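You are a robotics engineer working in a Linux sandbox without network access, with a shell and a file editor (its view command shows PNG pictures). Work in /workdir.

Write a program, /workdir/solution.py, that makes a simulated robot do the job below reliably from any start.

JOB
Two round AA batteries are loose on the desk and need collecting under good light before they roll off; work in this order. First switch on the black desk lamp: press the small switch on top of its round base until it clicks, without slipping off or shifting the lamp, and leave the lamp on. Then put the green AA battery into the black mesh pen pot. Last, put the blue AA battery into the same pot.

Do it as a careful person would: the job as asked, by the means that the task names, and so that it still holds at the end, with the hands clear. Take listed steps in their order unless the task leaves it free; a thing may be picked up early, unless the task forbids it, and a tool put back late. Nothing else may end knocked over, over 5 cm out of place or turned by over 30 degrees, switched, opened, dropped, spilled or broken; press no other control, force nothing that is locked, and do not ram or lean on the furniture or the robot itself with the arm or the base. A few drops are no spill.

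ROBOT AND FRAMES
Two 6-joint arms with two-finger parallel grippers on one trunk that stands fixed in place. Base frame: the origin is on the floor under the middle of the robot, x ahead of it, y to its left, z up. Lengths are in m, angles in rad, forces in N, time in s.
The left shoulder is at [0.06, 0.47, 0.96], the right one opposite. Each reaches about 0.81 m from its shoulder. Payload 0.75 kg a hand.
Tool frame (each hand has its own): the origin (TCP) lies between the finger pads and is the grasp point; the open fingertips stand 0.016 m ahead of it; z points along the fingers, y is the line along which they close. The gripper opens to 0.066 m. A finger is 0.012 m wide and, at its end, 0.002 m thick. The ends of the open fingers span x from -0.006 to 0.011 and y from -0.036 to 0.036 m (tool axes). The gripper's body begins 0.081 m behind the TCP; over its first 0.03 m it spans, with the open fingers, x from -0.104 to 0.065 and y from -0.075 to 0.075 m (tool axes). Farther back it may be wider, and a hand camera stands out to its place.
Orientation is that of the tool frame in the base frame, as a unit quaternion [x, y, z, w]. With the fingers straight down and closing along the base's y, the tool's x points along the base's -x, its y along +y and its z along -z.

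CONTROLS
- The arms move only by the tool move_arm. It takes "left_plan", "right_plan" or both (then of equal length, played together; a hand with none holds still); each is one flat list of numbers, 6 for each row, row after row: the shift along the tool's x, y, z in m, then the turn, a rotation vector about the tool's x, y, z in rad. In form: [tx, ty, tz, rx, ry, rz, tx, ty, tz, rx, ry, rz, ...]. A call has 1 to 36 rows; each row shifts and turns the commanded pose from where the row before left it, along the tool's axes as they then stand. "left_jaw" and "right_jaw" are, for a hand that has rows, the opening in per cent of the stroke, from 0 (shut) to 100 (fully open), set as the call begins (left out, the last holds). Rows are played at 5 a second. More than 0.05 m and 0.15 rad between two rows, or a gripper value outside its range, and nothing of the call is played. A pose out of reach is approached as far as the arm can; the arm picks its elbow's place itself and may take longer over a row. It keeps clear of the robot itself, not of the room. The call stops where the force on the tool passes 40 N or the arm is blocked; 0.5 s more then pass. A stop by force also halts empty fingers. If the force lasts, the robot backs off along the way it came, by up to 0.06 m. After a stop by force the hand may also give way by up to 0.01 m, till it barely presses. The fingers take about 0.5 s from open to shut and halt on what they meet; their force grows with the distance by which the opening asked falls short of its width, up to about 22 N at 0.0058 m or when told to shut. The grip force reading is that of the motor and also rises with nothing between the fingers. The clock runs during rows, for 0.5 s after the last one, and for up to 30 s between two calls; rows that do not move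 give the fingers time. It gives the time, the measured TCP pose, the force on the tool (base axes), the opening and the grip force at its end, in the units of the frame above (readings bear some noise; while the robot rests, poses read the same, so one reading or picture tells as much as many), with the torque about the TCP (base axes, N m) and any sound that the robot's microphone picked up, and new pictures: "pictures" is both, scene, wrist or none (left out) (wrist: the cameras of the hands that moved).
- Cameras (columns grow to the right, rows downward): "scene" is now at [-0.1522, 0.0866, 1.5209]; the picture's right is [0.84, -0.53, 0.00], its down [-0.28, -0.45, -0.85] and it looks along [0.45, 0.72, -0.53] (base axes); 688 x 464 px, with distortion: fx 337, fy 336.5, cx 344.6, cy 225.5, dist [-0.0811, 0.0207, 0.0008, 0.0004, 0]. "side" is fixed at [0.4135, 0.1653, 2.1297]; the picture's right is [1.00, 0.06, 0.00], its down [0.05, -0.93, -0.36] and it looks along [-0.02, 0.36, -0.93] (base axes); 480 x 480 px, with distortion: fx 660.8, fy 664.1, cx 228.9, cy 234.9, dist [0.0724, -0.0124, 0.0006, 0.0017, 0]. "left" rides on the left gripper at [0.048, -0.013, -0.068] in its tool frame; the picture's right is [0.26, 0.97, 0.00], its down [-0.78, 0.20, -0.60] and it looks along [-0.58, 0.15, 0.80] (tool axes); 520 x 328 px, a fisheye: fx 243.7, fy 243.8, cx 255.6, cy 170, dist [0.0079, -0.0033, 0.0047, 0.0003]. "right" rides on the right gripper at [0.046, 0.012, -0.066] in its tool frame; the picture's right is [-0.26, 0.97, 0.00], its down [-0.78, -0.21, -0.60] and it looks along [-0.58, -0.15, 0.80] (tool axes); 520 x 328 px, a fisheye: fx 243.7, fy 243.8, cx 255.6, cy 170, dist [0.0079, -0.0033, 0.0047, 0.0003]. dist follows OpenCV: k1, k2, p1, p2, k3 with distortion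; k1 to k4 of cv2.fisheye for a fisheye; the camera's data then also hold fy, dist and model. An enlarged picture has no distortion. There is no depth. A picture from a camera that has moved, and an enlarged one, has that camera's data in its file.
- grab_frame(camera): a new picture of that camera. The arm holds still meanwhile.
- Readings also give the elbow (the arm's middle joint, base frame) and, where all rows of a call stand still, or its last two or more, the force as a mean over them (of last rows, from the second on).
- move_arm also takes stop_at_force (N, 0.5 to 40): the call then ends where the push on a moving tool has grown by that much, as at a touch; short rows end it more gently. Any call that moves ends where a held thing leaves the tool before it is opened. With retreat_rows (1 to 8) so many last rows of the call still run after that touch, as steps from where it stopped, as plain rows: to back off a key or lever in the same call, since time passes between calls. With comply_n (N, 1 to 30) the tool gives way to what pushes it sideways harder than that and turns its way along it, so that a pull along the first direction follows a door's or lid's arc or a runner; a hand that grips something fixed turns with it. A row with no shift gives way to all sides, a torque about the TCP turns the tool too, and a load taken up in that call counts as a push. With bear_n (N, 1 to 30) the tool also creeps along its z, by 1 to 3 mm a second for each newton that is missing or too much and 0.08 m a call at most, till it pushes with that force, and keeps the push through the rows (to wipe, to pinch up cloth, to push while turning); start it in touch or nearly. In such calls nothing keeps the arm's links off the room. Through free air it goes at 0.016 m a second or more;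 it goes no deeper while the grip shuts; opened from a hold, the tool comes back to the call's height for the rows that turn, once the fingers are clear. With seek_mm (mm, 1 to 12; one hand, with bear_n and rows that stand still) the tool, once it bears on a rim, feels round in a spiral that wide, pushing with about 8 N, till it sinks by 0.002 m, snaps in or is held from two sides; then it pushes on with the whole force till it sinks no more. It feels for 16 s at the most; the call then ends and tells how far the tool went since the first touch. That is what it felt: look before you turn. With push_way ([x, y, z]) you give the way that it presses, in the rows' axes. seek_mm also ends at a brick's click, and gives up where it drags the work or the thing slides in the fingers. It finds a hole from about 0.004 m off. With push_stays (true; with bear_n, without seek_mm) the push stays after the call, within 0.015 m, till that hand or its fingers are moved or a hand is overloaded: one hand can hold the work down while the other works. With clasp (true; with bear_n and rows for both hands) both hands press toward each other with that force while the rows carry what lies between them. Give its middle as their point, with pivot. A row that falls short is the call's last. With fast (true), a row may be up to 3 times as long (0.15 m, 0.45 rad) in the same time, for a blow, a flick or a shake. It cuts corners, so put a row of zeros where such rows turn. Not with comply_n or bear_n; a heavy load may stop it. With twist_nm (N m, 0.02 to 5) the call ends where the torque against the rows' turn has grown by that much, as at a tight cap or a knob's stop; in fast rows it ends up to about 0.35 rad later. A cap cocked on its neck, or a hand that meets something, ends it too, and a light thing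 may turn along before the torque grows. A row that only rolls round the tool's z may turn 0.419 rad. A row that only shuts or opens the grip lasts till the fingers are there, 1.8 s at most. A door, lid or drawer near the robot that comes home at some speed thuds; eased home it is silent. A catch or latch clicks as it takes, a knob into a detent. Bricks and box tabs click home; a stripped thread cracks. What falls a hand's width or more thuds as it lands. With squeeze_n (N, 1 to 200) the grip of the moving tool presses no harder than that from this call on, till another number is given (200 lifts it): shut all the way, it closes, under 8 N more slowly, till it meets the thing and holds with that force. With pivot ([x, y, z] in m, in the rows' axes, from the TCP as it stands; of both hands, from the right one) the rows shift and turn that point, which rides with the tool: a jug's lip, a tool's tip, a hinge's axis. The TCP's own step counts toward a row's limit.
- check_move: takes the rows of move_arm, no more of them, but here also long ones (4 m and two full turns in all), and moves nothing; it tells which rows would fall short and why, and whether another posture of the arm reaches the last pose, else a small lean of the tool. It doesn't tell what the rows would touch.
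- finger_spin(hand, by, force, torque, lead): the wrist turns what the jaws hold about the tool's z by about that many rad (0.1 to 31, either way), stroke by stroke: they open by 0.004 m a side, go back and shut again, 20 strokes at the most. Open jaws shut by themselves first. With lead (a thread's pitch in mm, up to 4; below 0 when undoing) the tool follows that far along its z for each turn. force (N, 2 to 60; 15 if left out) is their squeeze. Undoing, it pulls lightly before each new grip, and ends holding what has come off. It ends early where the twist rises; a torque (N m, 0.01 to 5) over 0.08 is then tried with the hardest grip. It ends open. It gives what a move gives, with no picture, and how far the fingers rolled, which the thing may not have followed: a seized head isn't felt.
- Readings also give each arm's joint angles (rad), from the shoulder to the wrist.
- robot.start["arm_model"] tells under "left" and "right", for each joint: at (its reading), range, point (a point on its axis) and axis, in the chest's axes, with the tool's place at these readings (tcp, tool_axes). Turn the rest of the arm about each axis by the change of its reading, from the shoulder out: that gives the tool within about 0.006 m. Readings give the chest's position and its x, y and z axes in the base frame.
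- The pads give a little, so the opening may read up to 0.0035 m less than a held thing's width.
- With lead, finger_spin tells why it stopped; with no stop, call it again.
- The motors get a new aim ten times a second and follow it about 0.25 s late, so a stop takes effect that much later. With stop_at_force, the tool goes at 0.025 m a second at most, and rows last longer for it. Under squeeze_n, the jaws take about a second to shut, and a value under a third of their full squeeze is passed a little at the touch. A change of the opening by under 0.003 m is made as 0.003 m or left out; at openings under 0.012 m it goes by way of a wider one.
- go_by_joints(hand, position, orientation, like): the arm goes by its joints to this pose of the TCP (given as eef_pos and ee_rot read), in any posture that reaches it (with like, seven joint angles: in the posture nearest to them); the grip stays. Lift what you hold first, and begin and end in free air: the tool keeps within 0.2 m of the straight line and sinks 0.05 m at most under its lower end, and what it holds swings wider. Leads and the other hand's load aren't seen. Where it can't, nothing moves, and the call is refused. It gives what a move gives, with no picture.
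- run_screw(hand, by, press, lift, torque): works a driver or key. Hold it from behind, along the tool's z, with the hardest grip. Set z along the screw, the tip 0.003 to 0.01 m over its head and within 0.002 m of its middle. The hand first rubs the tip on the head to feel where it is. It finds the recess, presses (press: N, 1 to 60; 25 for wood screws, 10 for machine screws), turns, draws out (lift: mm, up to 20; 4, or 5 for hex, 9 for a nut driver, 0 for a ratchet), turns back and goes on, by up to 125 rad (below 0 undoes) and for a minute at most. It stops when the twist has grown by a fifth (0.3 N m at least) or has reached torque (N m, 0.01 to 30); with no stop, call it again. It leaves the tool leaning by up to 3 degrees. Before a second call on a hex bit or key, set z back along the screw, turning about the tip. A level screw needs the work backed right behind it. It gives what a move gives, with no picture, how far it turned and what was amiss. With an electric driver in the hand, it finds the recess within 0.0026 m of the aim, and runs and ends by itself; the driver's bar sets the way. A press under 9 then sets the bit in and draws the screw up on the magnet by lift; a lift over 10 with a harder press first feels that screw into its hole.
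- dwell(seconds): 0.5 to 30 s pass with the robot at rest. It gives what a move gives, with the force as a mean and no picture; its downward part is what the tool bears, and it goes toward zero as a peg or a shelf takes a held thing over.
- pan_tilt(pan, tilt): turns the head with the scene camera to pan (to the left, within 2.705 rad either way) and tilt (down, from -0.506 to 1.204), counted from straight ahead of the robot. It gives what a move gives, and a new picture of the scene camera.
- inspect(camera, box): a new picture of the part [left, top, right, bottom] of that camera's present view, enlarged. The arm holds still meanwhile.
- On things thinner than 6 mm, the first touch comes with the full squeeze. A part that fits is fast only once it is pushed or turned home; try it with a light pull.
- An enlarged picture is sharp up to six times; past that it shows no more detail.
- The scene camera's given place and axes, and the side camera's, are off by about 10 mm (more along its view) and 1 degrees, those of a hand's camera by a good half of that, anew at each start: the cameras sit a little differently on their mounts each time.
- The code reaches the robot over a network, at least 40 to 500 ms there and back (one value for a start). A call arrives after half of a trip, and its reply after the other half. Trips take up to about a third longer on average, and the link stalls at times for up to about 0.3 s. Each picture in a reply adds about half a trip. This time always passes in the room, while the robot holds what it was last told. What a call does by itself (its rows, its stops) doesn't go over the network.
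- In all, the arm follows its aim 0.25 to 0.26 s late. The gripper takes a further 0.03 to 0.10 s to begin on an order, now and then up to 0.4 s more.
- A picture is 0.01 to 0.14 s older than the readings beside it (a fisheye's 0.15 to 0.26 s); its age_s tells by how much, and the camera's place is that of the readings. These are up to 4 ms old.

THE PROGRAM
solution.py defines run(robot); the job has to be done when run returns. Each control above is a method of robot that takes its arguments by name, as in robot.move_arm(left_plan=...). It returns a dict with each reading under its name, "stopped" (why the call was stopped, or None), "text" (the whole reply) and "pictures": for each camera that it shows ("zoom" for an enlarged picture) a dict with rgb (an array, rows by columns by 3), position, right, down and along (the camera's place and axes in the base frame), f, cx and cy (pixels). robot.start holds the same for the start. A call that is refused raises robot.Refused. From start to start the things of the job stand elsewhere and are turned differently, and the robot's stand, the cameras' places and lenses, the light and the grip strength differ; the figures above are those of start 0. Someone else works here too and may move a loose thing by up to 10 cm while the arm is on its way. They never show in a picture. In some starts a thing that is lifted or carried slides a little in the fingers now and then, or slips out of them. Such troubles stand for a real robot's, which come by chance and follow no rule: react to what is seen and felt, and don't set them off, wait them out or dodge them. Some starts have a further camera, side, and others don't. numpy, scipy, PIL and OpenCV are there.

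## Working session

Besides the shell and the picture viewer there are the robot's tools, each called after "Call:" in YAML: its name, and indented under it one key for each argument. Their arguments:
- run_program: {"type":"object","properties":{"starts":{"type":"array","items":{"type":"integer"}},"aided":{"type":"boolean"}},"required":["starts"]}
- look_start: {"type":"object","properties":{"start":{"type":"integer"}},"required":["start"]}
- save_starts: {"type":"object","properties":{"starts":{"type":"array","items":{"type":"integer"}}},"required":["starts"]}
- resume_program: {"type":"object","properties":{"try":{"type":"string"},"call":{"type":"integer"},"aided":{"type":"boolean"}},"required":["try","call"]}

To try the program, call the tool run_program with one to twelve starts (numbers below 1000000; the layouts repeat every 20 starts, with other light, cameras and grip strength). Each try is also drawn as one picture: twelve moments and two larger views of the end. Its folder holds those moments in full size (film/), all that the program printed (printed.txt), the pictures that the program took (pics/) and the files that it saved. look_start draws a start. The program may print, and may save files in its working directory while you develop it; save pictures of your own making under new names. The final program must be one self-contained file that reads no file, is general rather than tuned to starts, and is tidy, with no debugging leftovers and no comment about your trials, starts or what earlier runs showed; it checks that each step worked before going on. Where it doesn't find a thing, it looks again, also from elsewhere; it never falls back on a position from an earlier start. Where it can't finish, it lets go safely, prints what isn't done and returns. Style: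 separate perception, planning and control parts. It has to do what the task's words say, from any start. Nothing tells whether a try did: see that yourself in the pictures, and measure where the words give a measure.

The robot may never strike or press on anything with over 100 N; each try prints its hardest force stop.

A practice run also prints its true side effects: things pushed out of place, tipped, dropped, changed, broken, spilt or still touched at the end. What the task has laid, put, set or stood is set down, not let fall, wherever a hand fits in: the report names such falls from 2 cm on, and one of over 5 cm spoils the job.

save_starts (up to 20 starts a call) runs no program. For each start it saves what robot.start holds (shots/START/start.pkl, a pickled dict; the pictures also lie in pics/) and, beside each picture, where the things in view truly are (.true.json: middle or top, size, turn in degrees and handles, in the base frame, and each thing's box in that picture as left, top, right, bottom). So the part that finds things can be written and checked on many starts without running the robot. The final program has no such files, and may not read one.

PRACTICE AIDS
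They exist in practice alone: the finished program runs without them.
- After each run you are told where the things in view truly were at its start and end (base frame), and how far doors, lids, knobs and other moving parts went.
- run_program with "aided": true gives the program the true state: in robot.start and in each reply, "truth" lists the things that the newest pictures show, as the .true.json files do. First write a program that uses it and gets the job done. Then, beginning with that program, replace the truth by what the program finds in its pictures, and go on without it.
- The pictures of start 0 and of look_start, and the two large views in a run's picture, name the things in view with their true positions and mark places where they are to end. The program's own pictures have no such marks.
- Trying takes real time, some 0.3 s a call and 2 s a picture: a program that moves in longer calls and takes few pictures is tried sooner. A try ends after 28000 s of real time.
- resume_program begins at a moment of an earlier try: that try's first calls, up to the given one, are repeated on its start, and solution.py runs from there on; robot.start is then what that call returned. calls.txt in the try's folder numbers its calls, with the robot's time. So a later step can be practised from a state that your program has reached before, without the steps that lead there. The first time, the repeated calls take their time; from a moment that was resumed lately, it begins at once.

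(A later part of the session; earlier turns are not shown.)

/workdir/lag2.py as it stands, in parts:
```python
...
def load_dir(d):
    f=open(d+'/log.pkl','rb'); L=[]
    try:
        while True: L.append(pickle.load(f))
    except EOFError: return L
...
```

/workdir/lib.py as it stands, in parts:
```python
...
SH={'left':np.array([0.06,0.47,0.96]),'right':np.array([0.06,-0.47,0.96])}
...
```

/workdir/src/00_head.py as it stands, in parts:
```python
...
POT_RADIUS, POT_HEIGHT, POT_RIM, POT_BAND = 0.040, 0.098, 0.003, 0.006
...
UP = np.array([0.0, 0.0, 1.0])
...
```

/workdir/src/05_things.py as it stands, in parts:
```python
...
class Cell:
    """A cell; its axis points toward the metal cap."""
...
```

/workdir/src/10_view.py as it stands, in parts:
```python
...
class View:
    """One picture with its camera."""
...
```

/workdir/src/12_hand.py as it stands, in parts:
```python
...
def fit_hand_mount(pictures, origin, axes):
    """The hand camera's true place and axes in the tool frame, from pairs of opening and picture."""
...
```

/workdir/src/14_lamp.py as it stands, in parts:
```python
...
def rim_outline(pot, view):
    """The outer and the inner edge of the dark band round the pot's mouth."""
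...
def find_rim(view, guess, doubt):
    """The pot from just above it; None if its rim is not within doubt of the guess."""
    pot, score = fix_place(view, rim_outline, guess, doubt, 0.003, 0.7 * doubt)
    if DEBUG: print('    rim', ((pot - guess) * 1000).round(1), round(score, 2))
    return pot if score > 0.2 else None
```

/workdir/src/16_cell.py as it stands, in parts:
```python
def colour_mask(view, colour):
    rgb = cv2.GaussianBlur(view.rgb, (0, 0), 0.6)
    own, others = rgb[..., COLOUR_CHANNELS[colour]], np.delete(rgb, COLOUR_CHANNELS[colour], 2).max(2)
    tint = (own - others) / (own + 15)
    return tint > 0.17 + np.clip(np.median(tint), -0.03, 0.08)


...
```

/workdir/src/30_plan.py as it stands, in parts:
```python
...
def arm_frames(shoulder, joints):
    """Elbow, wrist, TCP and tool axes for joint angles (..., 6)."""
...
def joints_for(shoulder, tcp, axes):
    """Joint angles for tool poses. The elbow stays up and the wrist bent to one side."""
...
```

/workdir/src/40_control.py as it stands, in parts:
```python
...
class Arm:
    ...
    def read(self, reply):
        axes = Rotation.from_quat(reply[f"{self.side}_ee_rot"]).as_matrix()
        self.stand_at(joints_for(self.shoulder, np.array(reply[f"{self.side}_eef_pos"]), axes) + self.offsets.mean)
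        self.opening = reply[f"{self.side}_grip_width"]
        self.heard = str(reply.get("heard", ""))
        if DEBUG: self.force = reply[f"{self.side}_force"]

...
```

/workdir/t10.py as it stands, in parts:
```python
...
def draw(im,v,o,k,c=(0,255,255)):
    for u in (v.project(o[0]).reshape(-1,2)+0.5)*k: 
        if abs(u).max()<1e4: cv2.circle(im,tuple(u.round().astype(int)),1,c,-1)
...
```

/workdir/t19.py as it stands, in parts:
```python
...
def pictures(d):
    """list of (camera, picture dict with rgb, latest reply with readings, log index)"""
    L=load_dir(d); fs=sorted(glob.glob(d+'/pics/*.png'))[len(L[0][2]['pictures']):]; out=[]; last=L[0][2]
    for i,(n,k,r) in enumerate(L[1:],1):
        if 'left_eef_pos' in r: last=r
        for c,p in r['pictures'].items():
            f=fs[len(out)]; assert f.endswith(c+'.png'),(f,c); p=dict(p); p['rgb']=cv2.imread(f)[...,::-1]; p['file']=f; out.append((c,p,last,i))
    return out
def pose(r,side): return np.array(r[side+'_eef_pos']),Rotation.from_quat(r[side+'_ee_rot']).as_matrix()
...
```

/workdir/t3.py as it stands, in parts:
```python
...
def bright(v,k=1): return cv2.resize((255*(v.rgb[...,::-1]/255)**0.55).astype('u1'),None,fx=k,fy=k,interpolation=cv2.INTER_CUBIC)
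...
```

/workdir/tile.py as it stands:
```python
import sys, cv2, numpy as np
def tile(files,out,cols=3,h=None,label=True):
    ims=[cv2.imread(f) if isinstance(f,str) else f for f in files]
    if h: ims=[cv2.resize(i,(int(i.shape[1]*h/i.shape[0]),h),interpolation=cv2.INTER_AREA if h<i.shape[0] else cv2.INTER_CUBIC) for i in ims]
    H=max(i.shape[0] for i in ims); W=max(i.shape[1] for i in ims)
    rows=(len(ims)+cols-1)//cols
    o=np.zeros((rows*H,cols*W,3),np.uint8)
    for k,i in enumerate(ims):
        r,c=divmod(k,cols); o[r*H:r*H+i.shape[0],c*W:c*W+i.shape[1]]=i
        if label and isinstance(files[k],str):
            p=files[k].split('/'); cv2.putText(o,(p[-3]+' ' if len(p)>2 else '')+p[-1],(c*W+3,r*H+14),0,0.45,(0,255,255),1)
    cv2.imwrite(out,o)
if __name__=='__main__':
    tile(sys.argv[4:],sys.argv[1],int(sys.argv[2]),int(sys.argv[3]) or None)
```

```bash
cd /workdir && cat src/50_job.py; cat build.py devlog.py ed.py lib.py t19.py t10.py
```

```text
# ------------------------------------------------------------------ the job

LOOK_ROUND = ((0.0, 0.78), (0.7, 0.78), (-0.7, 0.78), (0.0, 1.1), (1.5, 0.78), (-1.5, 0.78))  # pan aside, tilt
MOVED = 0.012
ROUNDS = 14


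class Lookout:
    """Finds the things with the head and keeps the scene up to date."""

    def __init__(self, robot, scene, shoulders):
        self.head, self.scene, self.shoulders = Head(robot), scene, shoulders
        self.middle = self.head.place + 0.6 * heading(robot.start["head pan, tilt"][0])

    def search(self, find):
        """What find first makes out as the head looks round, and the view that shows it."""
        for aside, tilt in LOOK_ROUND:
            view = self.head.look(self.middle, aside, tilt)
            found = find(view)
            if found is not None:
                break
        return found, view

    def find_foot(self, view):
        return find_foot(view, desk_places(view, self.shoulders))

    def find_lamp(self, view):
        foot = self.find_foot(view)
        return None if foot is None else fit_lamp(view, self.head.zoom(view, foot + BASE_WALL * UP, 0.11), foot)

    def find_pot(self, view, radius=np.inf):
        places = desk_places(view, self.shoulders)
        if self.scene.pot is not None:
            places = places[level_distance(places, self.scene.pot) < radius]
        for guess, rough in best_places(view, pot_outline, places, 1.0, count=3):
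            if rough < 0.1:
                break
            close = self.head.zoom(view, guess + POT_HEIGHT / 2 * UP, 0.09)
            pot, score = fix_place(close, pot_outline, guess, 0.015, 0.003)
            if DEBUG: print('  pot', pot, round(rough, 2), round(score, 2))
            if score > 0.38:
                return pot
        return None

    def find_cell(self, view, colour, enlarge=True):
        spots = [points.mean(0) for _, points in colour_spots(view, colour, self.scene.pot + CELL_RADIUS * UP)]
        spots = [spot for spot in spots
                 if within_reach(spot, self.shoulders) and level_distance(spot, self.scene.pot) > POT_RADIUS]
        for spot in spots[:5]:
            cell = lying_cell(self.head.zoom(view, spot, 0.05) if enlarge else view, colour, spot, 0.03)
            if cell is not None:
                return cell
        return None

    def locate_lamp(self):
        """Find the lamp and tell whether it is on."""
        if not self.head.calibrated:
            foot, _ = self.search(self.find_foot)
            if foot is None:
                raise Trouble("the lamp is nowhere to be seen")
            self.head.calibrate(foot)
            self.middle = foot
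        lamp, view = self.search(self.find_lamp)
        if lamp is None:
            raise Trouble("the lamp is nowhere to be seen")
        self.scene.lamp = lamp
        return is_lit(view, lamp)

    def locate_pot(self):
        """Find the pot and tell the colours of the cells that show in it."""
        pot, view = self.search(self.find_pot)
        if pot is None:
            raise Trouble("the pen pot is nowhere to be seen")
        self.scene.pot = pot
        close = self.head.zoom(view, pot + 0.02 * UP, 0.06)
        return {colour for colour in COLOUR_CHANNELS if shows_in_pot(close, colour, pot, [0.012])}

    def locate_cells(self, colours):
        found = {colour: self.search(lambda view: self.find_cell(view, colour))[0] for colour in colours}
        self.scene.cells = {colour: cell for colour, cell in found.items() if cell is not None}

    def notices_move(self):
        """Glance past the arm; take over the places of things that are seen to have been moved."""
        scene, view, noticed = self.scene, self.head.look(self.middle), False
        if DEBUG: print('  GLANCE', self.head.robot.count)
        pot = self.find_pot(view, 0.15)
        if pot is not None and level_distance(pot, scene.pot) > MOVED:
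            scene.pot, noticed = pot, True
        for colour, known in scene.cells.items():
            cell = self.find_cell(view, colour)
            if cell is not None and MOVED < level_distance(cell.sleeve, known.sleeve) < 0.15:
                scene.cells[colour], noticed = cell, True
        if DEBUG: print('Trouble: noticed a move', scene.pot, scene.cells) if noticed else None
        return noticed


class Job:
    def __init__(self, robot):
        self.robot, self.scene = robot, Scene()
        self.arms = {side: Arm(robot, side) for side in ("left", "right")}
        self.shoulders = {side: arm.shoulder for side, arm in self.arms.items()}
        self.lookout = Lookout(robot, self.scene, self.shoulders)
        self.lit, self.potted = False, set()

    def loose(self):
        return [colour for colour in COLOUR_CHANNELS if colour not in self.potted]

    def undone(self):
        return (["switch on the desk lamp"] * (not self.lit)
                + [f"put the {colour} battery into the pen pot" for colour in self.loose()])

    def carrier(self):
        """The arm that has a cell between its fingers, if any."""
        for arm in self.arms.values():
            if not arm.holds_cell():
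                arm.held = None
        return next((arm for arm in self.arms.values() if arm.held is not None), None)

    def fold_arms(self, but=None):
        for arm in self.arms.values():
            if arm is not but:
                arm.fold(self.scene)

    def take_stock(self):
        """With the arms out of the way, see where things are and what has been achieved."""
        carrying = self.carrier() is not None
        self.fold_arms()
        self.lit = self.lookout.locate_lamp()
        self.potted |= self.lookout.locate_pot()
        self.lookout.locate_cells(self.loose()[carrying:])
        if DEBUG: print('SURVEY', self.robot.count, self.scene.lamp, self.scene.pot, self.scene.cells, self.lit, self.potted)

    def approach(self, what, make_plan):
        """Bring a hand to its work, and plan anew if something has been moved meanwhile."""
        for _ in range(4):
            plan = make_plan()
            if plan is None:
                raise Trouble(f"no hand can get at {what}")
            arm = self.arms[plan.side]
            if DEBUG: print('APPROACH', what, plan.side, joints_for(arm.shoulder, plan.tcp, plan.axes).round(2), plan.opening, round(plan.merit, 3))
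            self.fold_arms(but=arm)
            arm.go_to(self.scene, plan)
            if arm.held is None:
                arm.calibrate()
                arm.grip(plan.opening)
            if not self.lookout.notices_move():
                return arm, plan
        raise Trouble("things keep moving")

    def press_switch(self):
        arm, plan = self.approach("the lamp's switch", lambda: plan_press(self.scene, self.shoulders))
        button = self.scene.lamp.button
        for doubt, step in ((0.04, plan.hover), (0.015, 0.013 * UP), (0.007, 0.011 * UP), (0.005, 0.010 * UP)):
            view, last_check = arm.look(), doubt < 0.01
            seen = find_button(view, button, doubt)
            if seen is not None:
                arm.correct(view, seen, button)
            elif not last_check:
                raise Trouble("the hand's camera does not find the lamp's switch")
            if last_check and level_distance(arm.tcp, plan.tcp) < 0.002:
                break
            arm.settle(plan.tcp + step, plan.axes, within=0.004)
        force = min(6 + 2 * len(self.scene.tried), 14)
        if not arm.press(plan.tcp - 0.001 * UP, plan.axes, leading_point(plan.axes), force):
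            raise Trouble("the lamp's switch did not click")

    def look_with_hands(self, colour):
        """Look from above where the head cannot see: into the pot and behind it, and behind the lamp."""
        for thing in (self.scene.pot, self.scene.lamp.foot):
            place = thing + 0.06 * heading(bearing(thing - self.lookout.head.place))
            plan = best_of(plan_lookout(self.scene, side, shoulder, place) for side, shoulder in self.shoulders.items())
            if plan is None:
                continue
            arm = self.arms[plan.side]
            self.fold_arms(but=arm)
            arm.go_to(self.scene, plan)
            arm.grip(FULL_OPENING)
            view = arm.look()
            cell = self.lookout.find_cell(view, colour, enlarge=False)
            if cell is not None:
                self.scene.cells[colour] = cell
                return
        raise Trouble(f"the {colour} battery is nowhere to be seen")

    def pick_up(self, colour):
        if colour not in self.scene.cells:
            self.look_with_hands(colour)
        arm, plan = self.approach(f"the {colour} battery", lambda: plan_pick(self.scene, self.shoulders, colour))
        cell, first_doubt = self.scene.cells[colour], 0.035 + 0.01 * len(self.scene.tried)
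        for doubt, step in ((first_doubt, plan.hover), (0.02, 0.024 * UP), (0.012, 0.014 * UP)):
            view = arm.look()
            seen = lying_cell(view, colour, cell.sleeve, doubt, doubt / 2)
            if seen is None or abs(seen.axis @ cell.axis) < 0.9:
                raise Trouble(f"the {colour} battery no longer lies as it did")
            axis = seen.axis @ arm.axes
            arm.correct(view, seen.sleeve, cell.sleeve)
            seen = Cell.with_sleeve(cell.sleeve, unit(arm.axes @ axis * [1, 1, 0]))
            if DEBUG: print('    turn', np.degrees(wrap(bearing(seen.axis) - bearing(cell.axis))).round())
            plan.axes = about(2, wrap(2 * (bearing(seen.axis) - bearing(cell.axis))) / 2) @ plan.axes
            plan.tcp, cell = grasp_place(seen, plan.axes, plan.opening), seen
            arm.settle(plan.tcp + step, plan.axes, within=0.003)
        arm.touch_down(plan.tcp, plan.axes, 0.003)
        held = cell.in_tool(plan.tcp, plan.axes)
        arm.held = Cell(held.middle * [1, 0, 1], unit(held.axis * [1, 0, 1]))
        arm.grip(0.0)
        if not arm.holds_cell():
            arm.grip(plan.opening)
            raise Trouble(f"the fingers missed the {colour} battery")
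        del self.scene.cells[colour]
        arm.withdraw()
        self.check_load(arm, arm.look(), colour)
        return arm

    def check_load(self, arm, view, colour):
        """Make sure that the cell is still there, and see how it sits in the fingers now."""
        if not arm.holds_cell():
            raise Trouble(f"the {colour} battery slipped out of the fingers")
        seen = held_cell(view, colour, arm.held.in_base(arm.tcp, arm.axes), arm.axes[:, 1])
        if seen is not None:
            arm.held = seen.in_tool(arm.tcp, arm.axes)
        if DEBUG: print('    load', arm.opening, arm.held)

    def put_in_pot(self, arm, colour):
        def release_plan(keep_axes=None):
            return plan_release(self.scene, arm.side, arm.shoulder, arm.held, keep_axes)

        if release_plan() is None:
            self.set_down(arm)
            raise Trouble(f"the {arm.side} hand cannot get into the pen pot and has laid the battery nearer")
        _, plan = self.approach("the pen pot", release_plan)
        mouth = self.scene.pot + POT_HEIGHT * UP
        for doubt, share in ((0.035 + 0.01 * len(self.scene.tried), 1.0), (0.015, 0.45), (0.008, 0.0)):
            view = arm.look()
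            seen = find_rim(view, self.scene.pot, doubt)
            if seen is None:
                raise Trouble("the pen pot no longer stands where it did")
            if share > 0:
                self.check_load(arm, view, colour)
                plan = release_plan(plan.axes)
                if plan is None:
                    raise Trouble(f"the {colour} battery has slid in the fingers")
                arm.approach = plan
            arm.correct(view, seen + POT_HEIGHT * UP, mouth)
            arm.settle(plan.tcp + share * plan.hover, plan.axes, within=0.004)
        if DEBUG: print('    gap', {k: np.round(v, 3) for k, v in clearances(self.scene, arm.shoulder, arm.joints, RELEASE_OPENING, arm.held).items() if k == 'pot'}, 'lean', np.degrees(np.arccos(-arm.axes[2, 2])).round(), 'low', (arm.held.in_base(arm.tcp, arm.axes).points(2)[:, 2] - 0.770).round(3))
        arm.release()
        if shows_in_pot(arm.look(), colour, self.scene.pot, [0.012, 0.03]):
            self.potted.add(colour)

    def set_down(self, arm):
        plan = plan_set_down(self.scene, arm.side, arm.shoulder, arm.held)
        if plan is None:
            raise Trouble("there is no free place for the battery")
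        arm.go_to(self.scene, plan)
        arm.settle(plan.tcp + plan.hover, plan.axes, within=0.004)
        arm.touch_down(plan.tcp, plan.axes, 0.011)
        arm.release()

    def do_next_step(self):
        if not self.lit:
            self.press_switch()
        else:
            colour = self.loose()[0]
            self.put_in_pot(self.carrier() or self.pick_up(colour), colour)
        self.scene.tried.clear()

    def do(self):
        """Look, do the first step that is still open, and look again, until all is done."""
        for rounds_left in reversed(range(ROUNDS)):
            try:
                self.take_stock()
                if not self.undone() or not rounds_left:
                    return
                self.do_next_step()
            except (Trouble, self.robot.Refused) as trouble:
                print("Trouble:", trouble)
                self.scene.tried += [arm.approach.axes for arm in self.arms.values() if arm.approach is not None]

    def finish(self):
        """Let go of anything still held, clear the hands and tell how the job stands."""
        try:
            if self.carrier() is not None:
                self.set_down(self.carrier())
            self.fold_arms()
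        except (Trouble, self.robot.Refused) as trouble:
            print("Trouble:", trouble)
        print("Not done: " + "; ".join(self.undone()) if self.undone() else "Done.")


def run(robot):
    job = Job(robot)
    job.do()
    job.finish()
import sys,glob,re
args=sys.argv[1:]; dev='-d' in args; extra=[a for a in args if a.endswith('.py')]
s=''.join(open(f).read() for f in sorted(glob.glob('src/*.py'))+extra if 'debug' not in f).rstrip('\n')+'\n'
if dev:
    s=re.sub(r'(?m)^( *)if DEBUG: ',r'\1',s)
    s+=open('devlog.py').read()
else: s=re.sub(r'(?m)^ *if DEBUG: .*\n','',s)
open('solution.py','w').write(s); compile(s,'solution.py','exec'); print(len(s.splitlines()),'lines')


class Logged:
    def __init__(self, robot):
        import pickle
        self._robot, self._file, self._pickle = robot, open("log.pkl", "wb"), pickle
        self.start, self.Refused, self.truth, self.count = robot.start, robot.Refused, {}, 0
        self._note("start", {}, robot.start)

    def _note(self, name, kwargs, reply):
        slim = dict(reply)
        slim["pictures"] = {c: {k: v for k, v in p.items() if k != "rgb"} for c, p in reply.get("pictures", {}).items()}
        if "truth" in slim:
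            slim["truth"] = [t for t in slim["truth"] if not t["name"].endswith(" key")]
            self.last_truth = slim["truth"]
        self._pickle.dump((name, kwargs, slim), self._file)
        self._file.flush()

    def __getattr__(self, name):
        def call(**kwargs):
            reply = getattr(self._robot, name)(**kwargs)
            self.count += 1
            self.last = reply
            self._note(name, kwargs, reply)
            return reply
        return call


_run = run


def run(robot):
    np.set_printoptions(precision=4, suppress=True, linewidth=200)
    import contextlib, io
    with open("debug.txt", "w", buffering=1) as f, contextlib.redirect_stdout(f):
        _run(Logged(robot))
    print("".join(l for l in open("debug.txt") if l.startswith(("Not done", "Trouble", "Done"))), end="")
def sub(f,a,b):
    s=open('/workdir/src/'+f).read(); assert s.count(a)==1,(f,a,s.count(a)); open('/workdir/src/'+f,'w').write(s.replace(a,b))
def between(f,a,b,new):
    s=open('/workdir/src/'+f).read(); i=s.index(a); j=s.index(b,i) if b else len(s); open('/workdir/src/'+f,'w').write(s[:i]+new+s[j:])
import glob,pickle,json,time
for f in sorted(glob.glob('/workdir/src/*.py')): exec(compile(open(f).read(),f,'exec'))
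np.set_printoptions(precision=4,suppress=True,linewidth=200)
SH={'left':np.array([0.06,0.47,0.96]),'right':np.array([0.06,-0.47,0.96])}
def truth_scene(things):
    sc=Scene(); n=0
    for t in things:
        c=np.array(t['centre'],float)
        if t['name']=='desk lamp':
            yaw=np.radians(t['yaw']); sc.lamp=Lamp(np.r_[(c+about(2,yaw)@[0,0.102,0])[:2],DESK_Z],yaw)
        if t['name']=='pen pot': sc.pot=c-[0,0,0.049]
        if t['name']=='rechargeable cell': sc.cells[f'c{n}']=Cell(c,heading(np.radians(t['yaw']))); n+=1
    return sc
def start_scene(s):
    return truth_scene(json.load(open(f'/workdir/shots/{s}/pics/000_side.true.json'))['things'])
def load_log(run):
    f=open(glob.glob(f'/workdir/runs/{run}*/log.pkl')[0],'rb'); L=[]
    try:
        while True: L.append(pickle.load(f))
    except EOFError: return L
from t10 import *
from lag2 import load_dir
def pictures(d):
    """list of (camera, picture dict with rgb, latest reply with readings, log index)"""
    L=load_dir(d); fs=sorted(glob.glob(d+'/pics/*.png'))[len(L[0][2]['pictures']):]; out=[]; last=L[0][2]
    for i,(n,k,r) in enumerate(L[1:],1):
        if 'left_eef_pos' in r: last=r
        for c,p in r['pictures'].items():
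            f=fs[len(out)]; assert f.endswith(c+'.png'),(f,c); p=dict(p); p['rgb']=cv2.imread(f)[...,::-1]; p['file']=f; out.append((c,p,last,i))
    return out
def pose(r,side): return np.array(r[side+'_eef_pos']),Rotation.from_quat(r[side+'_ee_rot']).as_matrix()
if __name__=='__main__':
    P=[x for x in pictures('runs/013_start61') if x[0]=='right']; L=load_dir('runs/013_start61'); tcp,A=pose(L[0][2],'right'); c=L[0][2]['pictures']['right']
    o=(c['position']-tcp)@A; ax=A.T@np.column_stack([c['right'],c['down'],c['along']]); print(o)
    o2,ax2,sh=fit_hand_mount({0.066:P[0][1],0.0:P[1][1]},o,ax); print(o2,np.degrees(Rotation.from_matrix(ax2@ax.T).as_rotvec()),sh)
    lamp=start_scene(1).lamp; ims=[]
    for _,p,r,i in P:
        tcp,A=pose(r,'right'); v=View(p,tcp+A@o2,A@ax2); im=bright(v,2)
        o_=finger_outline(r['right_grip_width'])@A.T; o_[0]+=tcp; draw(im,v,o_,2,(0,0,255))
        draw(im,v,foot_outline(lamp.foot,v),2); draw(im,v,button_outline(lamp.button,v),2); 
        for a,b,rr in LAMP_RODS: draw(im,v,line(*lamp.place([a,b]),UP,20),2)
        draw(im,v,pot_outline(start_scene(1).pot,v),2)
        ims.append(im); print(r['right_joint angles'])
    tile(ims,'t.png',2)
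from t3 import *
def draw(im,v,o,k,c=(0,255,255)):
    for u in (v.project(o[0]).reshape(-1,2)+0.5)*k: 
        if abs(u).max()<1e4: cv2.circle(im,tuple(u.round().astype(int)),1,c,-1)
if __name__=='__main__':
    v=load('runs/010_start10/pics/011_zoom'); sc=start_scene(10)
    def foot(x,v):
        t=bearing(v.origin-x[:3])
        return join(arc(x[:3],BASE_RADIUS,t,1.5,40),arc(x[:3]+x[3]*UP,BASE_RADIUS,t+np.pi,1.5,40))
    r=np.arange(-.04,.04,.002); sh=np.column_stack(grid(r,r,[0])); s=contrast(v,shifted(foot(np.r_[sc.lamp.foot,.012],v),sh),3).mean(-1)
    x,share=fit_outlines([v],foot,np.r_[sc.lamp.foot+sh[s.argmax()],.012],[.005,.005,.02,.005],[5,3,2]); print(s.max(),x,share)
    im=bright(v,2); draw(im,v,foot(x,v),2); draw(im,v,arc(x[:3]+BUTTON,BUTTON_RADIUS,0,np.pi,20),2,(0,0,255))
    off=x[:3]-sc.lamp.foot
    v=load('runs/010_start10/pics/012_zoom')
    def pot(x,v):
        p=x[:3]; t=bearing(v.origin-p); top=p+x[3]*UP
        return join(arc(p,x[4],t,1.4,30),arc(top,x[8],t+np.pi,1.6,30),arc(top-x[5]*UP,x[8]-x[6],t+np.pi,1.2,30,-1),arc(top,x[8]-x[6],t,1.2,30,-1),arc(top-x[5]*UP,x[8],t,1.2,30),arc(p+x[7]*UP,x[4],t,1.2,30,-1))
    x0=np.r_[sc.pot+off,.098,.04,.004,.003,.005,.04]
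    r=np.arange(-.01,.01,.001); sh=np.column_stack(grid(r,r,[0])); s=contrast(v,shifted(pot(x0,v),sh),2).mean(-1); x0[:3]+=sh[s.argmax()]
    x,share=fit_outlines([v],pot,x0,[.005,.005,.001,.004,.002,.002,.002,.002,.002],[5,3,2]); print(s.max(),x,share)
    im2=bright(v,2); draw(im2,v,pot(x,v),2)
    tile([im[200:850,300:1100],im2[100:800,400:1000]],'t.png',2)
```

```bash
cd /workdir && tail -60 runs/016_start72/debug.txt; ls runs/016_start72/pics/*.png | tail -22; cat t3.py | head -30
```

```text
  GLANCE 101
  pot [0.5127 0.0343 0.76  ] 0.48 0.4
    blue [-0.9 -0.4 -0. ] misfit 0.3
    shine [ 86. 280.]
    blue [-9.4 -6.8 -5.9] misfit 0.2
    shine [249. 102.]
      offsets [ 1.2 -0.5  0.5 -4.   0.5  0.3] tcp moved [5.2 4.1 4.5]
    turn -1.0
      slide 105 [-0.5 -0.  -0.4] bias [ 5. 14.  1.  5.  0. -9.] [-0.8, -1.2, 3.7] 
    blue [ 0.2 -0.9 -2.5] misfit 0.2
    shine [242.  72.]
      offsets [ 1.4 -0.7  0.4 -4.1  0.7  0.1] tcp moved [-0.4  1.   1.6]
    turn 1.0
      slide 107 [ 0.4 -0.7  0.7] bias [  5.  15.   3.   6.  -6. -11.] [0.2, 2.9, 6.5] 
    blue [ 0.3 -0.2 -1.1] misfit 0.1
    shine [263.  80.]
      offsets [ 1.4 -0.8  0.4 -4.1  0.7  0.1] tcp moved [-0.3  0.3  0.6]
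    turn -0.0
      slide 109 [0.3 0.4 0.1] bias [ 5. 14.  7.  2. -9. -6.] [-0.1, 1.4, 6.6] 
      slide 110 [0.2 0.2 2.3] bias [ 5. 14.  7.  2. -9. -6.] [-0.2, 2.1, 11.9] 
      slide 111 [0.3 0.2 4.4] bias [ 5. 14.  7.  2. -9. -6.] [-0.8, 1.7, 16.4] 
      eased [0.2 0.3 5.6] [-0.9, -0.5, 0.3]
      grip 0.0128 [-1.2, 1.2, -0.1]
      slide 114 [0.1 0.7 0.4] bias [  5.  14.   7.   0.  -8. -11.] [0.1, -0.3, -9.1] 
      slide 115 [ 1.4 -0.3  0.1] bias [  8.  13.   8.   3.  -8. -10.] [1.9, 1.7, -8.6] 
    held 1.7
    load 0.0128 Cell(middle=array([ 0.0139, -0.    ,  0.0101]), axis=array([ 0.9853,  0.    , -0.1708]))
APPROACH the pen pot right [ 0.99  0.87  1.13 -1.1   0.61  1.45] 0.02 0.024
      travel 117 [ 4.2 -3.7  8.1] bias [ 4. 12.  5. -9. -6.  1.]
  GLANCE 118
  pot [0.5128 0.0319 0.76  ] 0.26 0.28
  pot [0.4585 0.0373 0.76  ] 0.21 0.16
  pot [0.438  0.0257 0.76  ] 0.2 0.14
    rim [ 35.6   6.3 -10.5] 0.46
    held 1.6
    load 0.0128 Cell(middle=array([ 0.0148, -0.    ,  0.0078]), axis=array([ 0.9731,  0.    , -0.2306]))
      offsets [ 2.9 -1.9  1.2 -2.2  2.4 -0.1] tcp moved [-13.8   0.4   2.2]
      slide 123 [ 2.8 -0.3  3. ] bias [  7.  11.  13. -18. -12.  13.] [-11.0, -13.4, 2.1] 
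    rim [-13.2   1.4   6.9] 0.32
    held 2.2
    load 0.0128 Cell(middle=array([ 0.0182, -0.    ,  0.0043]), axis=array([ 0.9753,  0.    , -0.2208]))
      offsets [ 1.7 -0.9  0.8 -3.3  0.6  0.6] tcp moved [10.3 -2.6 -5.2]
      slide 125 [ 1.2 -1.8  0.9] bias [ 10.  16.   9. -12.  -7.   7.] [0.9, 0.3, 4.0] 
    rim [ 8.4  0.8 -1.3] 0.29
      offsets [ 2.1 -1.2  1.2 -2.9  1.1  0.4] tcp moved [-3.9  0.3 -0.3]
      slide 127 [-1.8  1.6  1.3] bias [ 8. 20.  3. -6. -4.  4.] [-9.6, -12.2, 4.1] 
    gap {'pot': array([0.008, 0.038])} lean 55.0 low [0.1   0.071]
      grip 0.02 [-11.5, -13.7, 4.7]
      slide 129 [ 1.4  0.2 -3.3] bias [  8.   8.  11. -13.  -8.  10.] [0.9, 1.1, -8.6] 
      slide 130 [ 0.5 -1.7  1.7] bias [  8.  11.  10. -11. -12.  11.] [10.9, 16.0, -6.5] 
    in pot blue 0
      travel 133 [-6.4 -2.9  0.9] bias [ 62.  11.  -3. -32.  -4.  28.]
foot 1.66
lamp 0.95 0.86 1.63 0.7
    warmth 0.216
  pot [0.5127 0.0339 0.7601] 0.45 0.44
    in pot green 591
    in pot blue 645
SURVEY 138 Lamp(foot=array([ 0.4176, -0.1492,  0.7599]), yaw=np.float64(0.026179938779914945)) [0.5127 0.0339 0.7601] {} True {'blue', 'green'}
Done.
runs/016_start72/pics/111_scene.png
runs/016_start72/pics/112_zoom.png
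runs/016_start72/pics/116_scene.png
runs/016_start72/pics/117_zoom.png
runs/016_start72/pics/118_zoom.png
runs/016_start72/pics/119_right.png
runs/016_start72/pics/121_right.png
runs/016_start72/pics/123_right.png
runs/016_start72/pics/133_right.png
runs/016_start72/pics/135_scene.png
runs/016_start72/pics/136_zoom.png
runs/016_start72/pics/137_zoom.png
runs/016_start72/pics/138_zoom.png
runs/016_start72/pics/139_right.png
runs/016_start72/pics/141_right.png
runs/016_start72/pics/143_right.png
runs/016_start72/pics/149_right.png
runs/016_start72/pics/153_scene.png
runs/016_start72/pics/154_zoom.png
runs/016_start72/pics/155_scene.png
runs/016_start72/pics/156_zoom.png
runs/016_start72/pics/157_zoom.png
from lib import *
from tile import tile
def load(path):
    d=json.load(open(path+'.json')); d['rgb']=cv2.imread(path+'.png')[...,::-1]; return View(d)
def bright(v,k=1): return cv2.resize((255*(v.rgb[...,::-1]/255)**0.55).astype('u1'),None,fx=k,fy=k,interpolation=cv2.INTER_CUBIC)
def ball(im,v,p,r,k,c=(0,255,255),off=0):
    u=(v.project(np.array(p,float))+off+0.5)*k; cv2.circle(im,tuple(u.astype(int)),int(r*v.pixels_per_m(np.array(p))*k),c,1)
if __name__=='__main__':
    L=pickle.load(open('runs/007_start1/log.pkl','rb')); sc=start_scene(1)
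    k=4; ims=[]
    for name in('039_scene','005_scene'):
        v=load('runs/007_start1/pics/'+name); im=bright(v,k)
        off=np.array([380.5,263.5])-v.project(sc.lamp.foot+[0,0,0.01])
        r=[e[-1] for e in L if e[0]=='go' and e[1]=='right']
        r=min(r,key=lambda r:abs(r['clock']-(28.8 if name[:3]=='039' else 6.6)))
        q=joints_for(SH['right'],np.array(r['right_eef_pos']),Rotation.from_quat(r['right_ee_rot']).as_matrix()); e,w,p,A=arm_frames(SH['right'],q); print(off)
        for s in np.linspace(0,1,8): ball(im,v,e+s*(w-e),0.045,k,off=off)
        for b in HAND_BALLS: ball(im,v,p+A@b[:3],b[3],k,(0,255,0),off=off)
        for a,b,rr in LAMP_RODS:
            for s in np.linspace(0,1,5): ball(im,v,sc.lamp.place(np.array(a)*s+np.array(b)*(1-s)),rr,k,(255,0,255),off=off)
        ims.append(im[60*k:310*k,330*k:688*k])
    tile(ims,'t.png',1)
```

```bash
cd /workdir && cat > t33.py <<'E'
import cv2,sys,numpy as np
from tile import tile
ims=[cv2.resize((255*(cv2.imread(f'runs/016_start72/pics/{n}_right.png')/255)**0.55).astype('u1'),None,fx=1.6,fy=1.6,interpolation=cv2.INTER_CUBIC) for n in ('133','139','141','143')]
tile(ims,'t.png',2)
E
python3 t33.py; cat tile.py
```

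```text
import sys, cv2, numpy as np
def tile(files,out,cols=3,h=None,label=True):
    ims=[cv2.imread(f) if isinstance(f,str) else f for f in files]
    if h: ims=[cv2.resize(i,(int(i.shape[1]*h/i.shape[0]),h),interpolation=cv2.INTER_AREA if h<i.shape[0] else cv2.INTER_CUBIC) for i in ims]
    H=max(i.shape[0] for i in ims); W=max(i.shape[1] for i in ims)
    rows=(len(ims)+cols-1)//cols
    o=np.zeros((rows*H,cols*W,3),np.uint8)
    for k,i in enumerate(ims):
        r,c=divmod(k,cols); o[r*H:r*H+i.shape[0],c*W:c*W+i.shape[1]]=i
        if label and isinstance(files[k],str):
            p=files[k].split('/'); cv2.putText(o,(p[-3]+' ' if len(p)>2 else '')+p[-1],(c*W+3,r*H+14),0,0.45,(0,255,255),1)
    cv2.imwrite(out,o)
if __name__=='__main__':
    tile(sys.argv[4:],sys.argv[1],int(sys.argv[2]),int(sys.argv[3]) or None)
```

View /workdir/t.png

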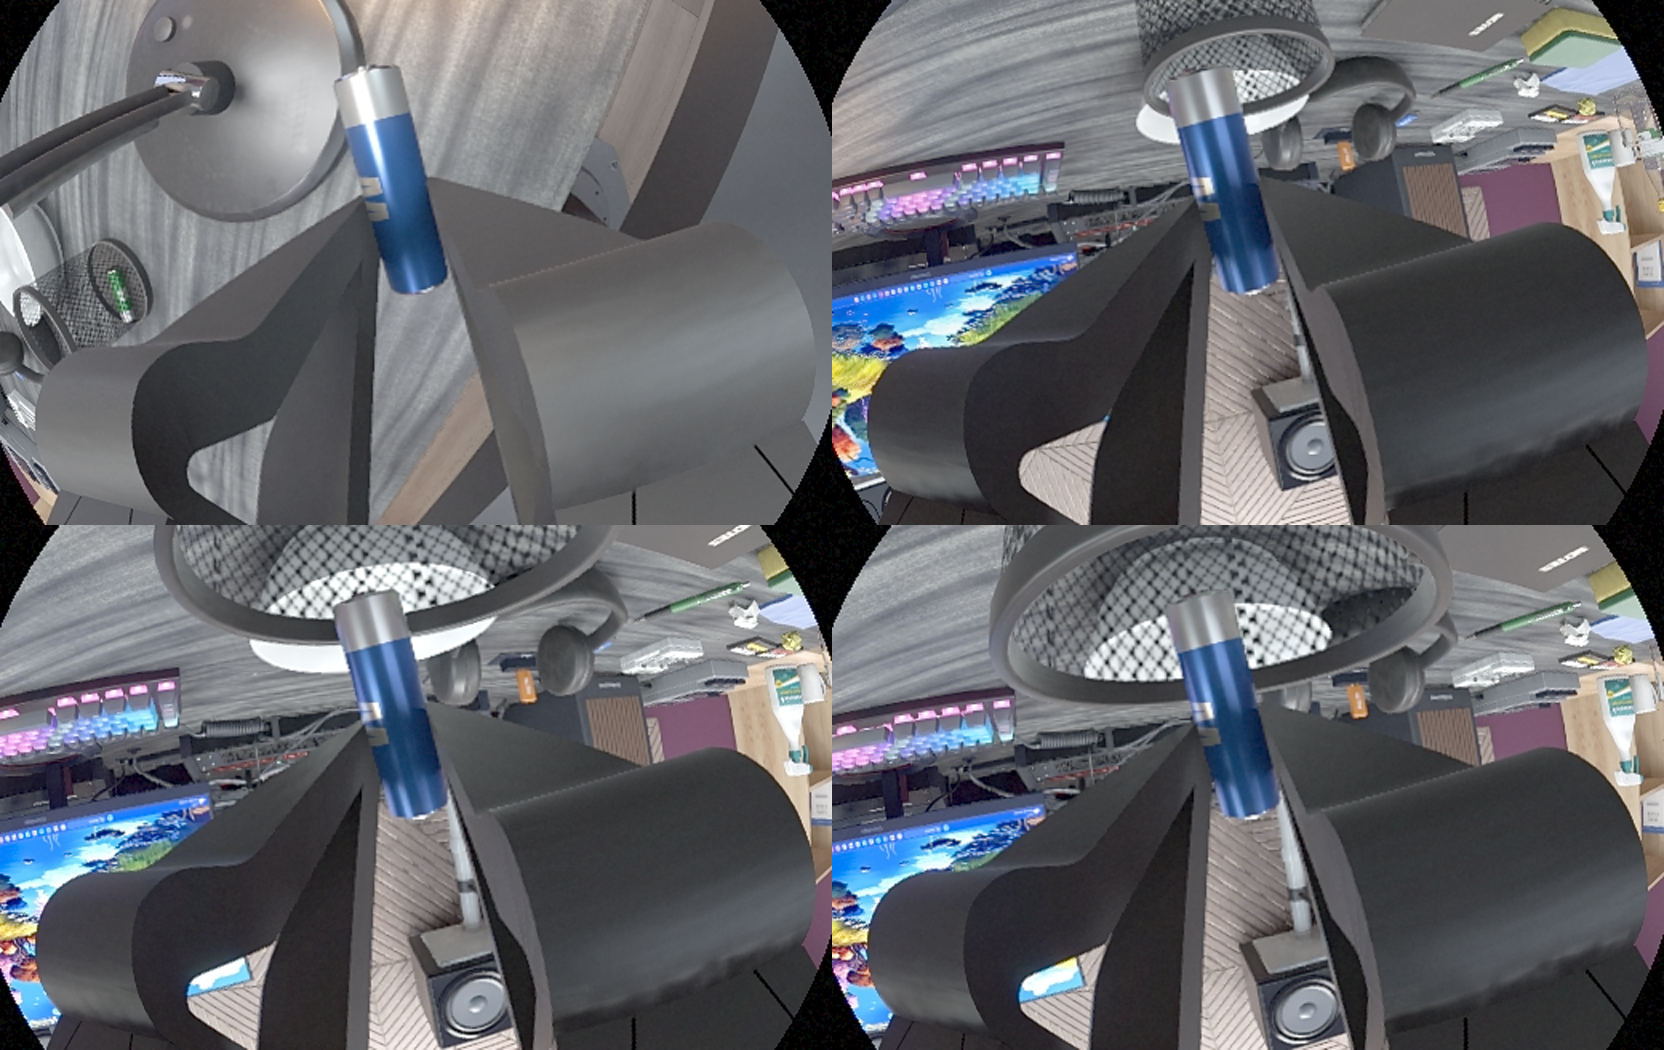

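```bash
cd /workdir && grep -n "mount" runs/016_start72/debug.txt; cat > t33.py <<'E'
from t19 import *
d='runs/016_start72'; side='right'
P=[x for x in pictures(d) if x[0]==side]; L=load_dir(d); tcp,A=pose(L[0][2],side); c=L[0][2]['pictures'][side]
o=(c['position']-tcp)@A; ax=A.T@np.column_stack([c['right'],c['down'],c['along']])
print([(p['file'][-13:],round(r[side+'_grip_width'],3)) for _,p,r,i in P])
o2,ax2,sh=fit_hand_mount([(0.066,P[0][1]),(0.0,P[1][1])],o,ax); print(o2,sh)
pot=np.array([0.5127,0.0343,0.76]); ims=[]
offs={'133':[1.4,-0.8,0.4,-4.1,0.7,0.1],'139':[1.4,-0.8,0.4,-4.1,0.7,0.1],'141':[2.9,-1.9,1.2,-2.2,2.4,-0.1],'143':[1.7,-0.9,0.8,-3.3,0.6,0.6]}
held=Cell(np.array([0.012,0,0.009]),np.array([1.,0,0]))
for _,p,r,i in P:
    n=p['file'][-13:-10]
    if n not in offs: continue
    tcp,A=pose(r,side); q=joints_for(SH[side],tcp,A)+np.radians(offs[n]); _,_,tcp,A=arm_frames(SH[side],q)
    v=View(p,tcp+A@o2,A@ax2); im=bright(v,1.6)
    m=cv2.resize(colour_mask(v,'blue').astype('u1'),None,fx=1.6,fy=1.6,interpolation=cv2.INTER_NEAREST); cv2.drawContours(im,cv2.findContours(m,cv2.RETR_LIST,cv2.CHAIN_APPROX_NONE)[0],-1,(255,0,255),1)
    if n!='133':
        draw(im,v,rim_outline(pot,v),1.6,(0,0,255)); s=find_rim(v,pot,{'139':.035,'141':.015,'143':.008}[n]); draw(im,v,rim_outline(s,v),1.6)
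        print('cam rel', v.origin-pot-POT_HEIGHT*UP)
    ims.append(im)
tile(ims,'t.png',2)
E
python3 - <<'E'
s=open('/workdir/lib.py').read()
print(open('/workdir/src/01_debug.py').read())
E
python3 t33.py
```

```text
22:    mount [ 0.042   0.0083 -0.0575] 0.57
59:    mount [ 0.0517 -0.008  -0.0739] 0.86
DEBUG = False



[('028_right.png', 0.066), ('031_right.png', 0.0), ('037_right.png', 0.0), ('039_right.png', 0.0), ('042_right.png', 0.0), ('119_right.png', 0.042), ('121_right.png', 0.042), ('123_right.png', 0.042), ('133_right.png', 0.013), ('139_right.png', 0.013), ('141_right.png', 0.013), ('143_right.png', 0.013), ('149_right.png', 0.02)]
[ 0.042   0.009  -0.0561] 0.49
cam rel [-0.1441 -0.0419  0.0778]
cam rel [-0.0689 -0.0138  0.0471]
cam rel [-0.066  -0.0147  0.0268]
```

View /workdir/t.png

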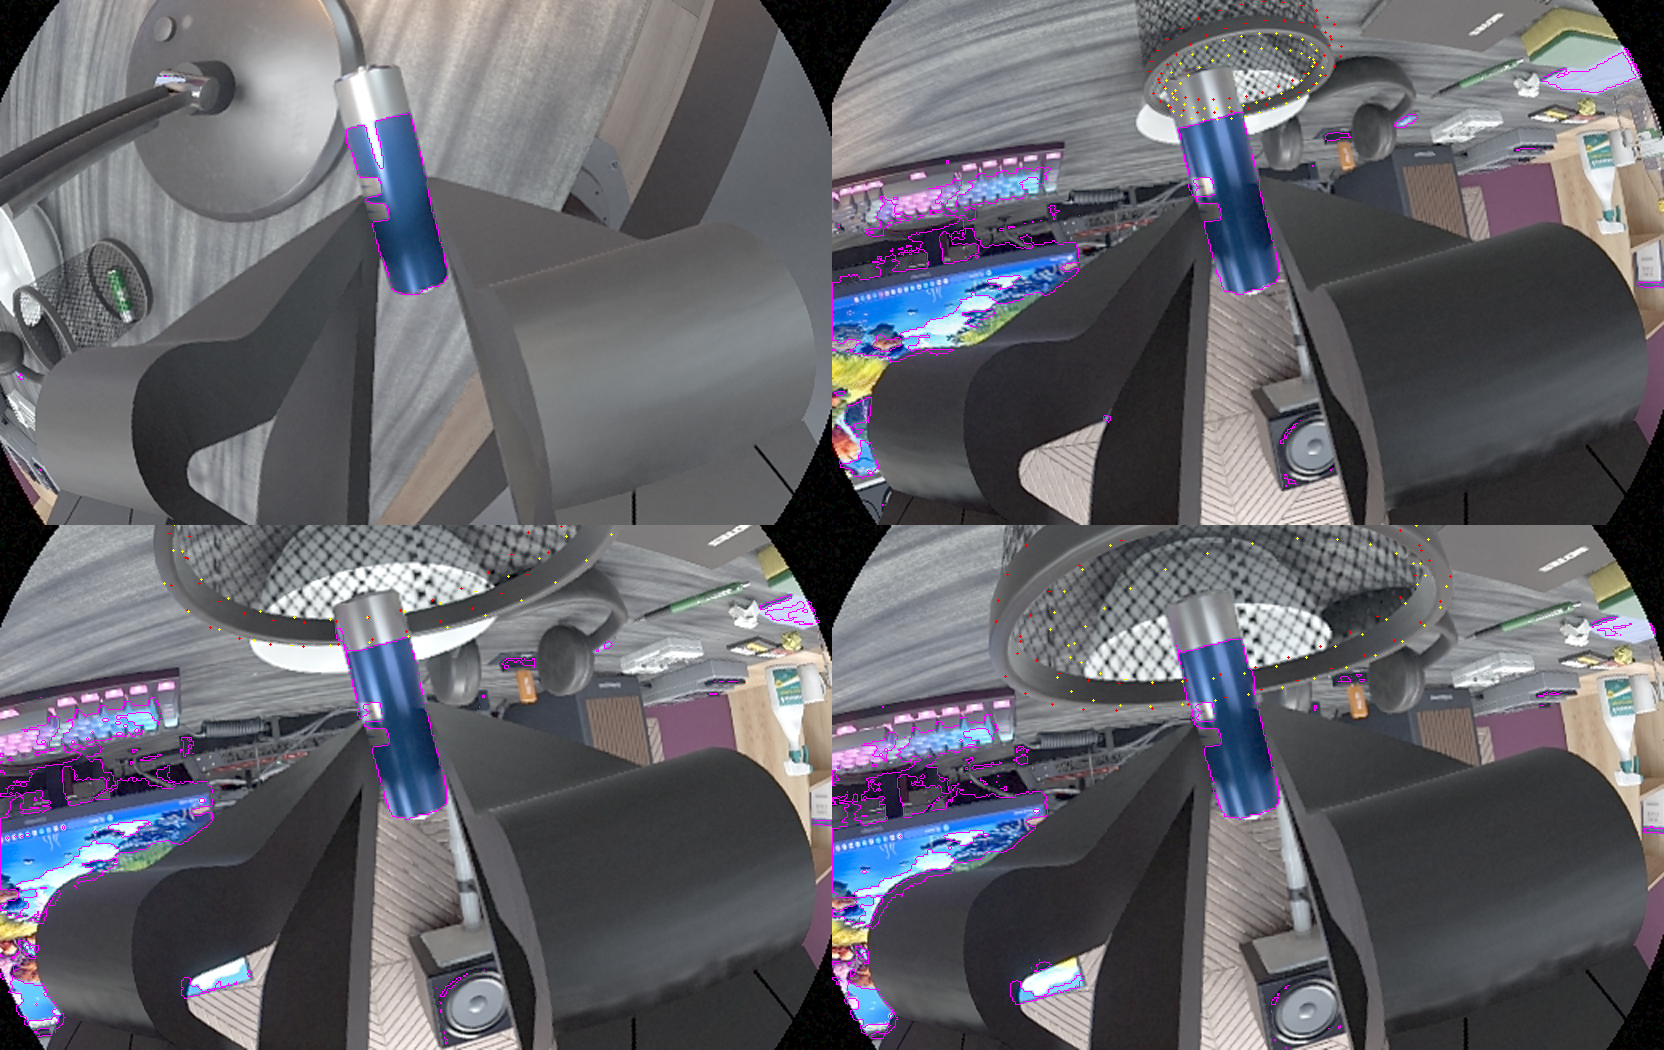

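```bash
cd /workdir && cat >> devlog.py <<'E'


def _recorded(name):
    import pickle
    inner = globals()[name]

    def call(view, *args):
        result = inner(view, *args)
        state = {k: v for k, v in vars(view).items() if k not in ("rgb", "grey", "_smooth")}
        state["png"] = cv2.imencode(".png", view.rgb.astype("u1"))[1]
        plain = lambda a: vars(a) if isinstance(a, Cell) else a
        with open("seen.pkl", "ab") as f:
            pickle.dump((name, state, [plain(a) for a in args], plain(result)), f)
        return result
    globals()[name] = call


for _name in ("find_rim", "find_button", "held_cell"):
    _recorded(_name)
E
python3 build.py -d; ls runs/016_start72
```

```text
1478 lines
calls.txt
debug.txt
film
film.png
log.pkl
pics
printed.txt
solution.py
```

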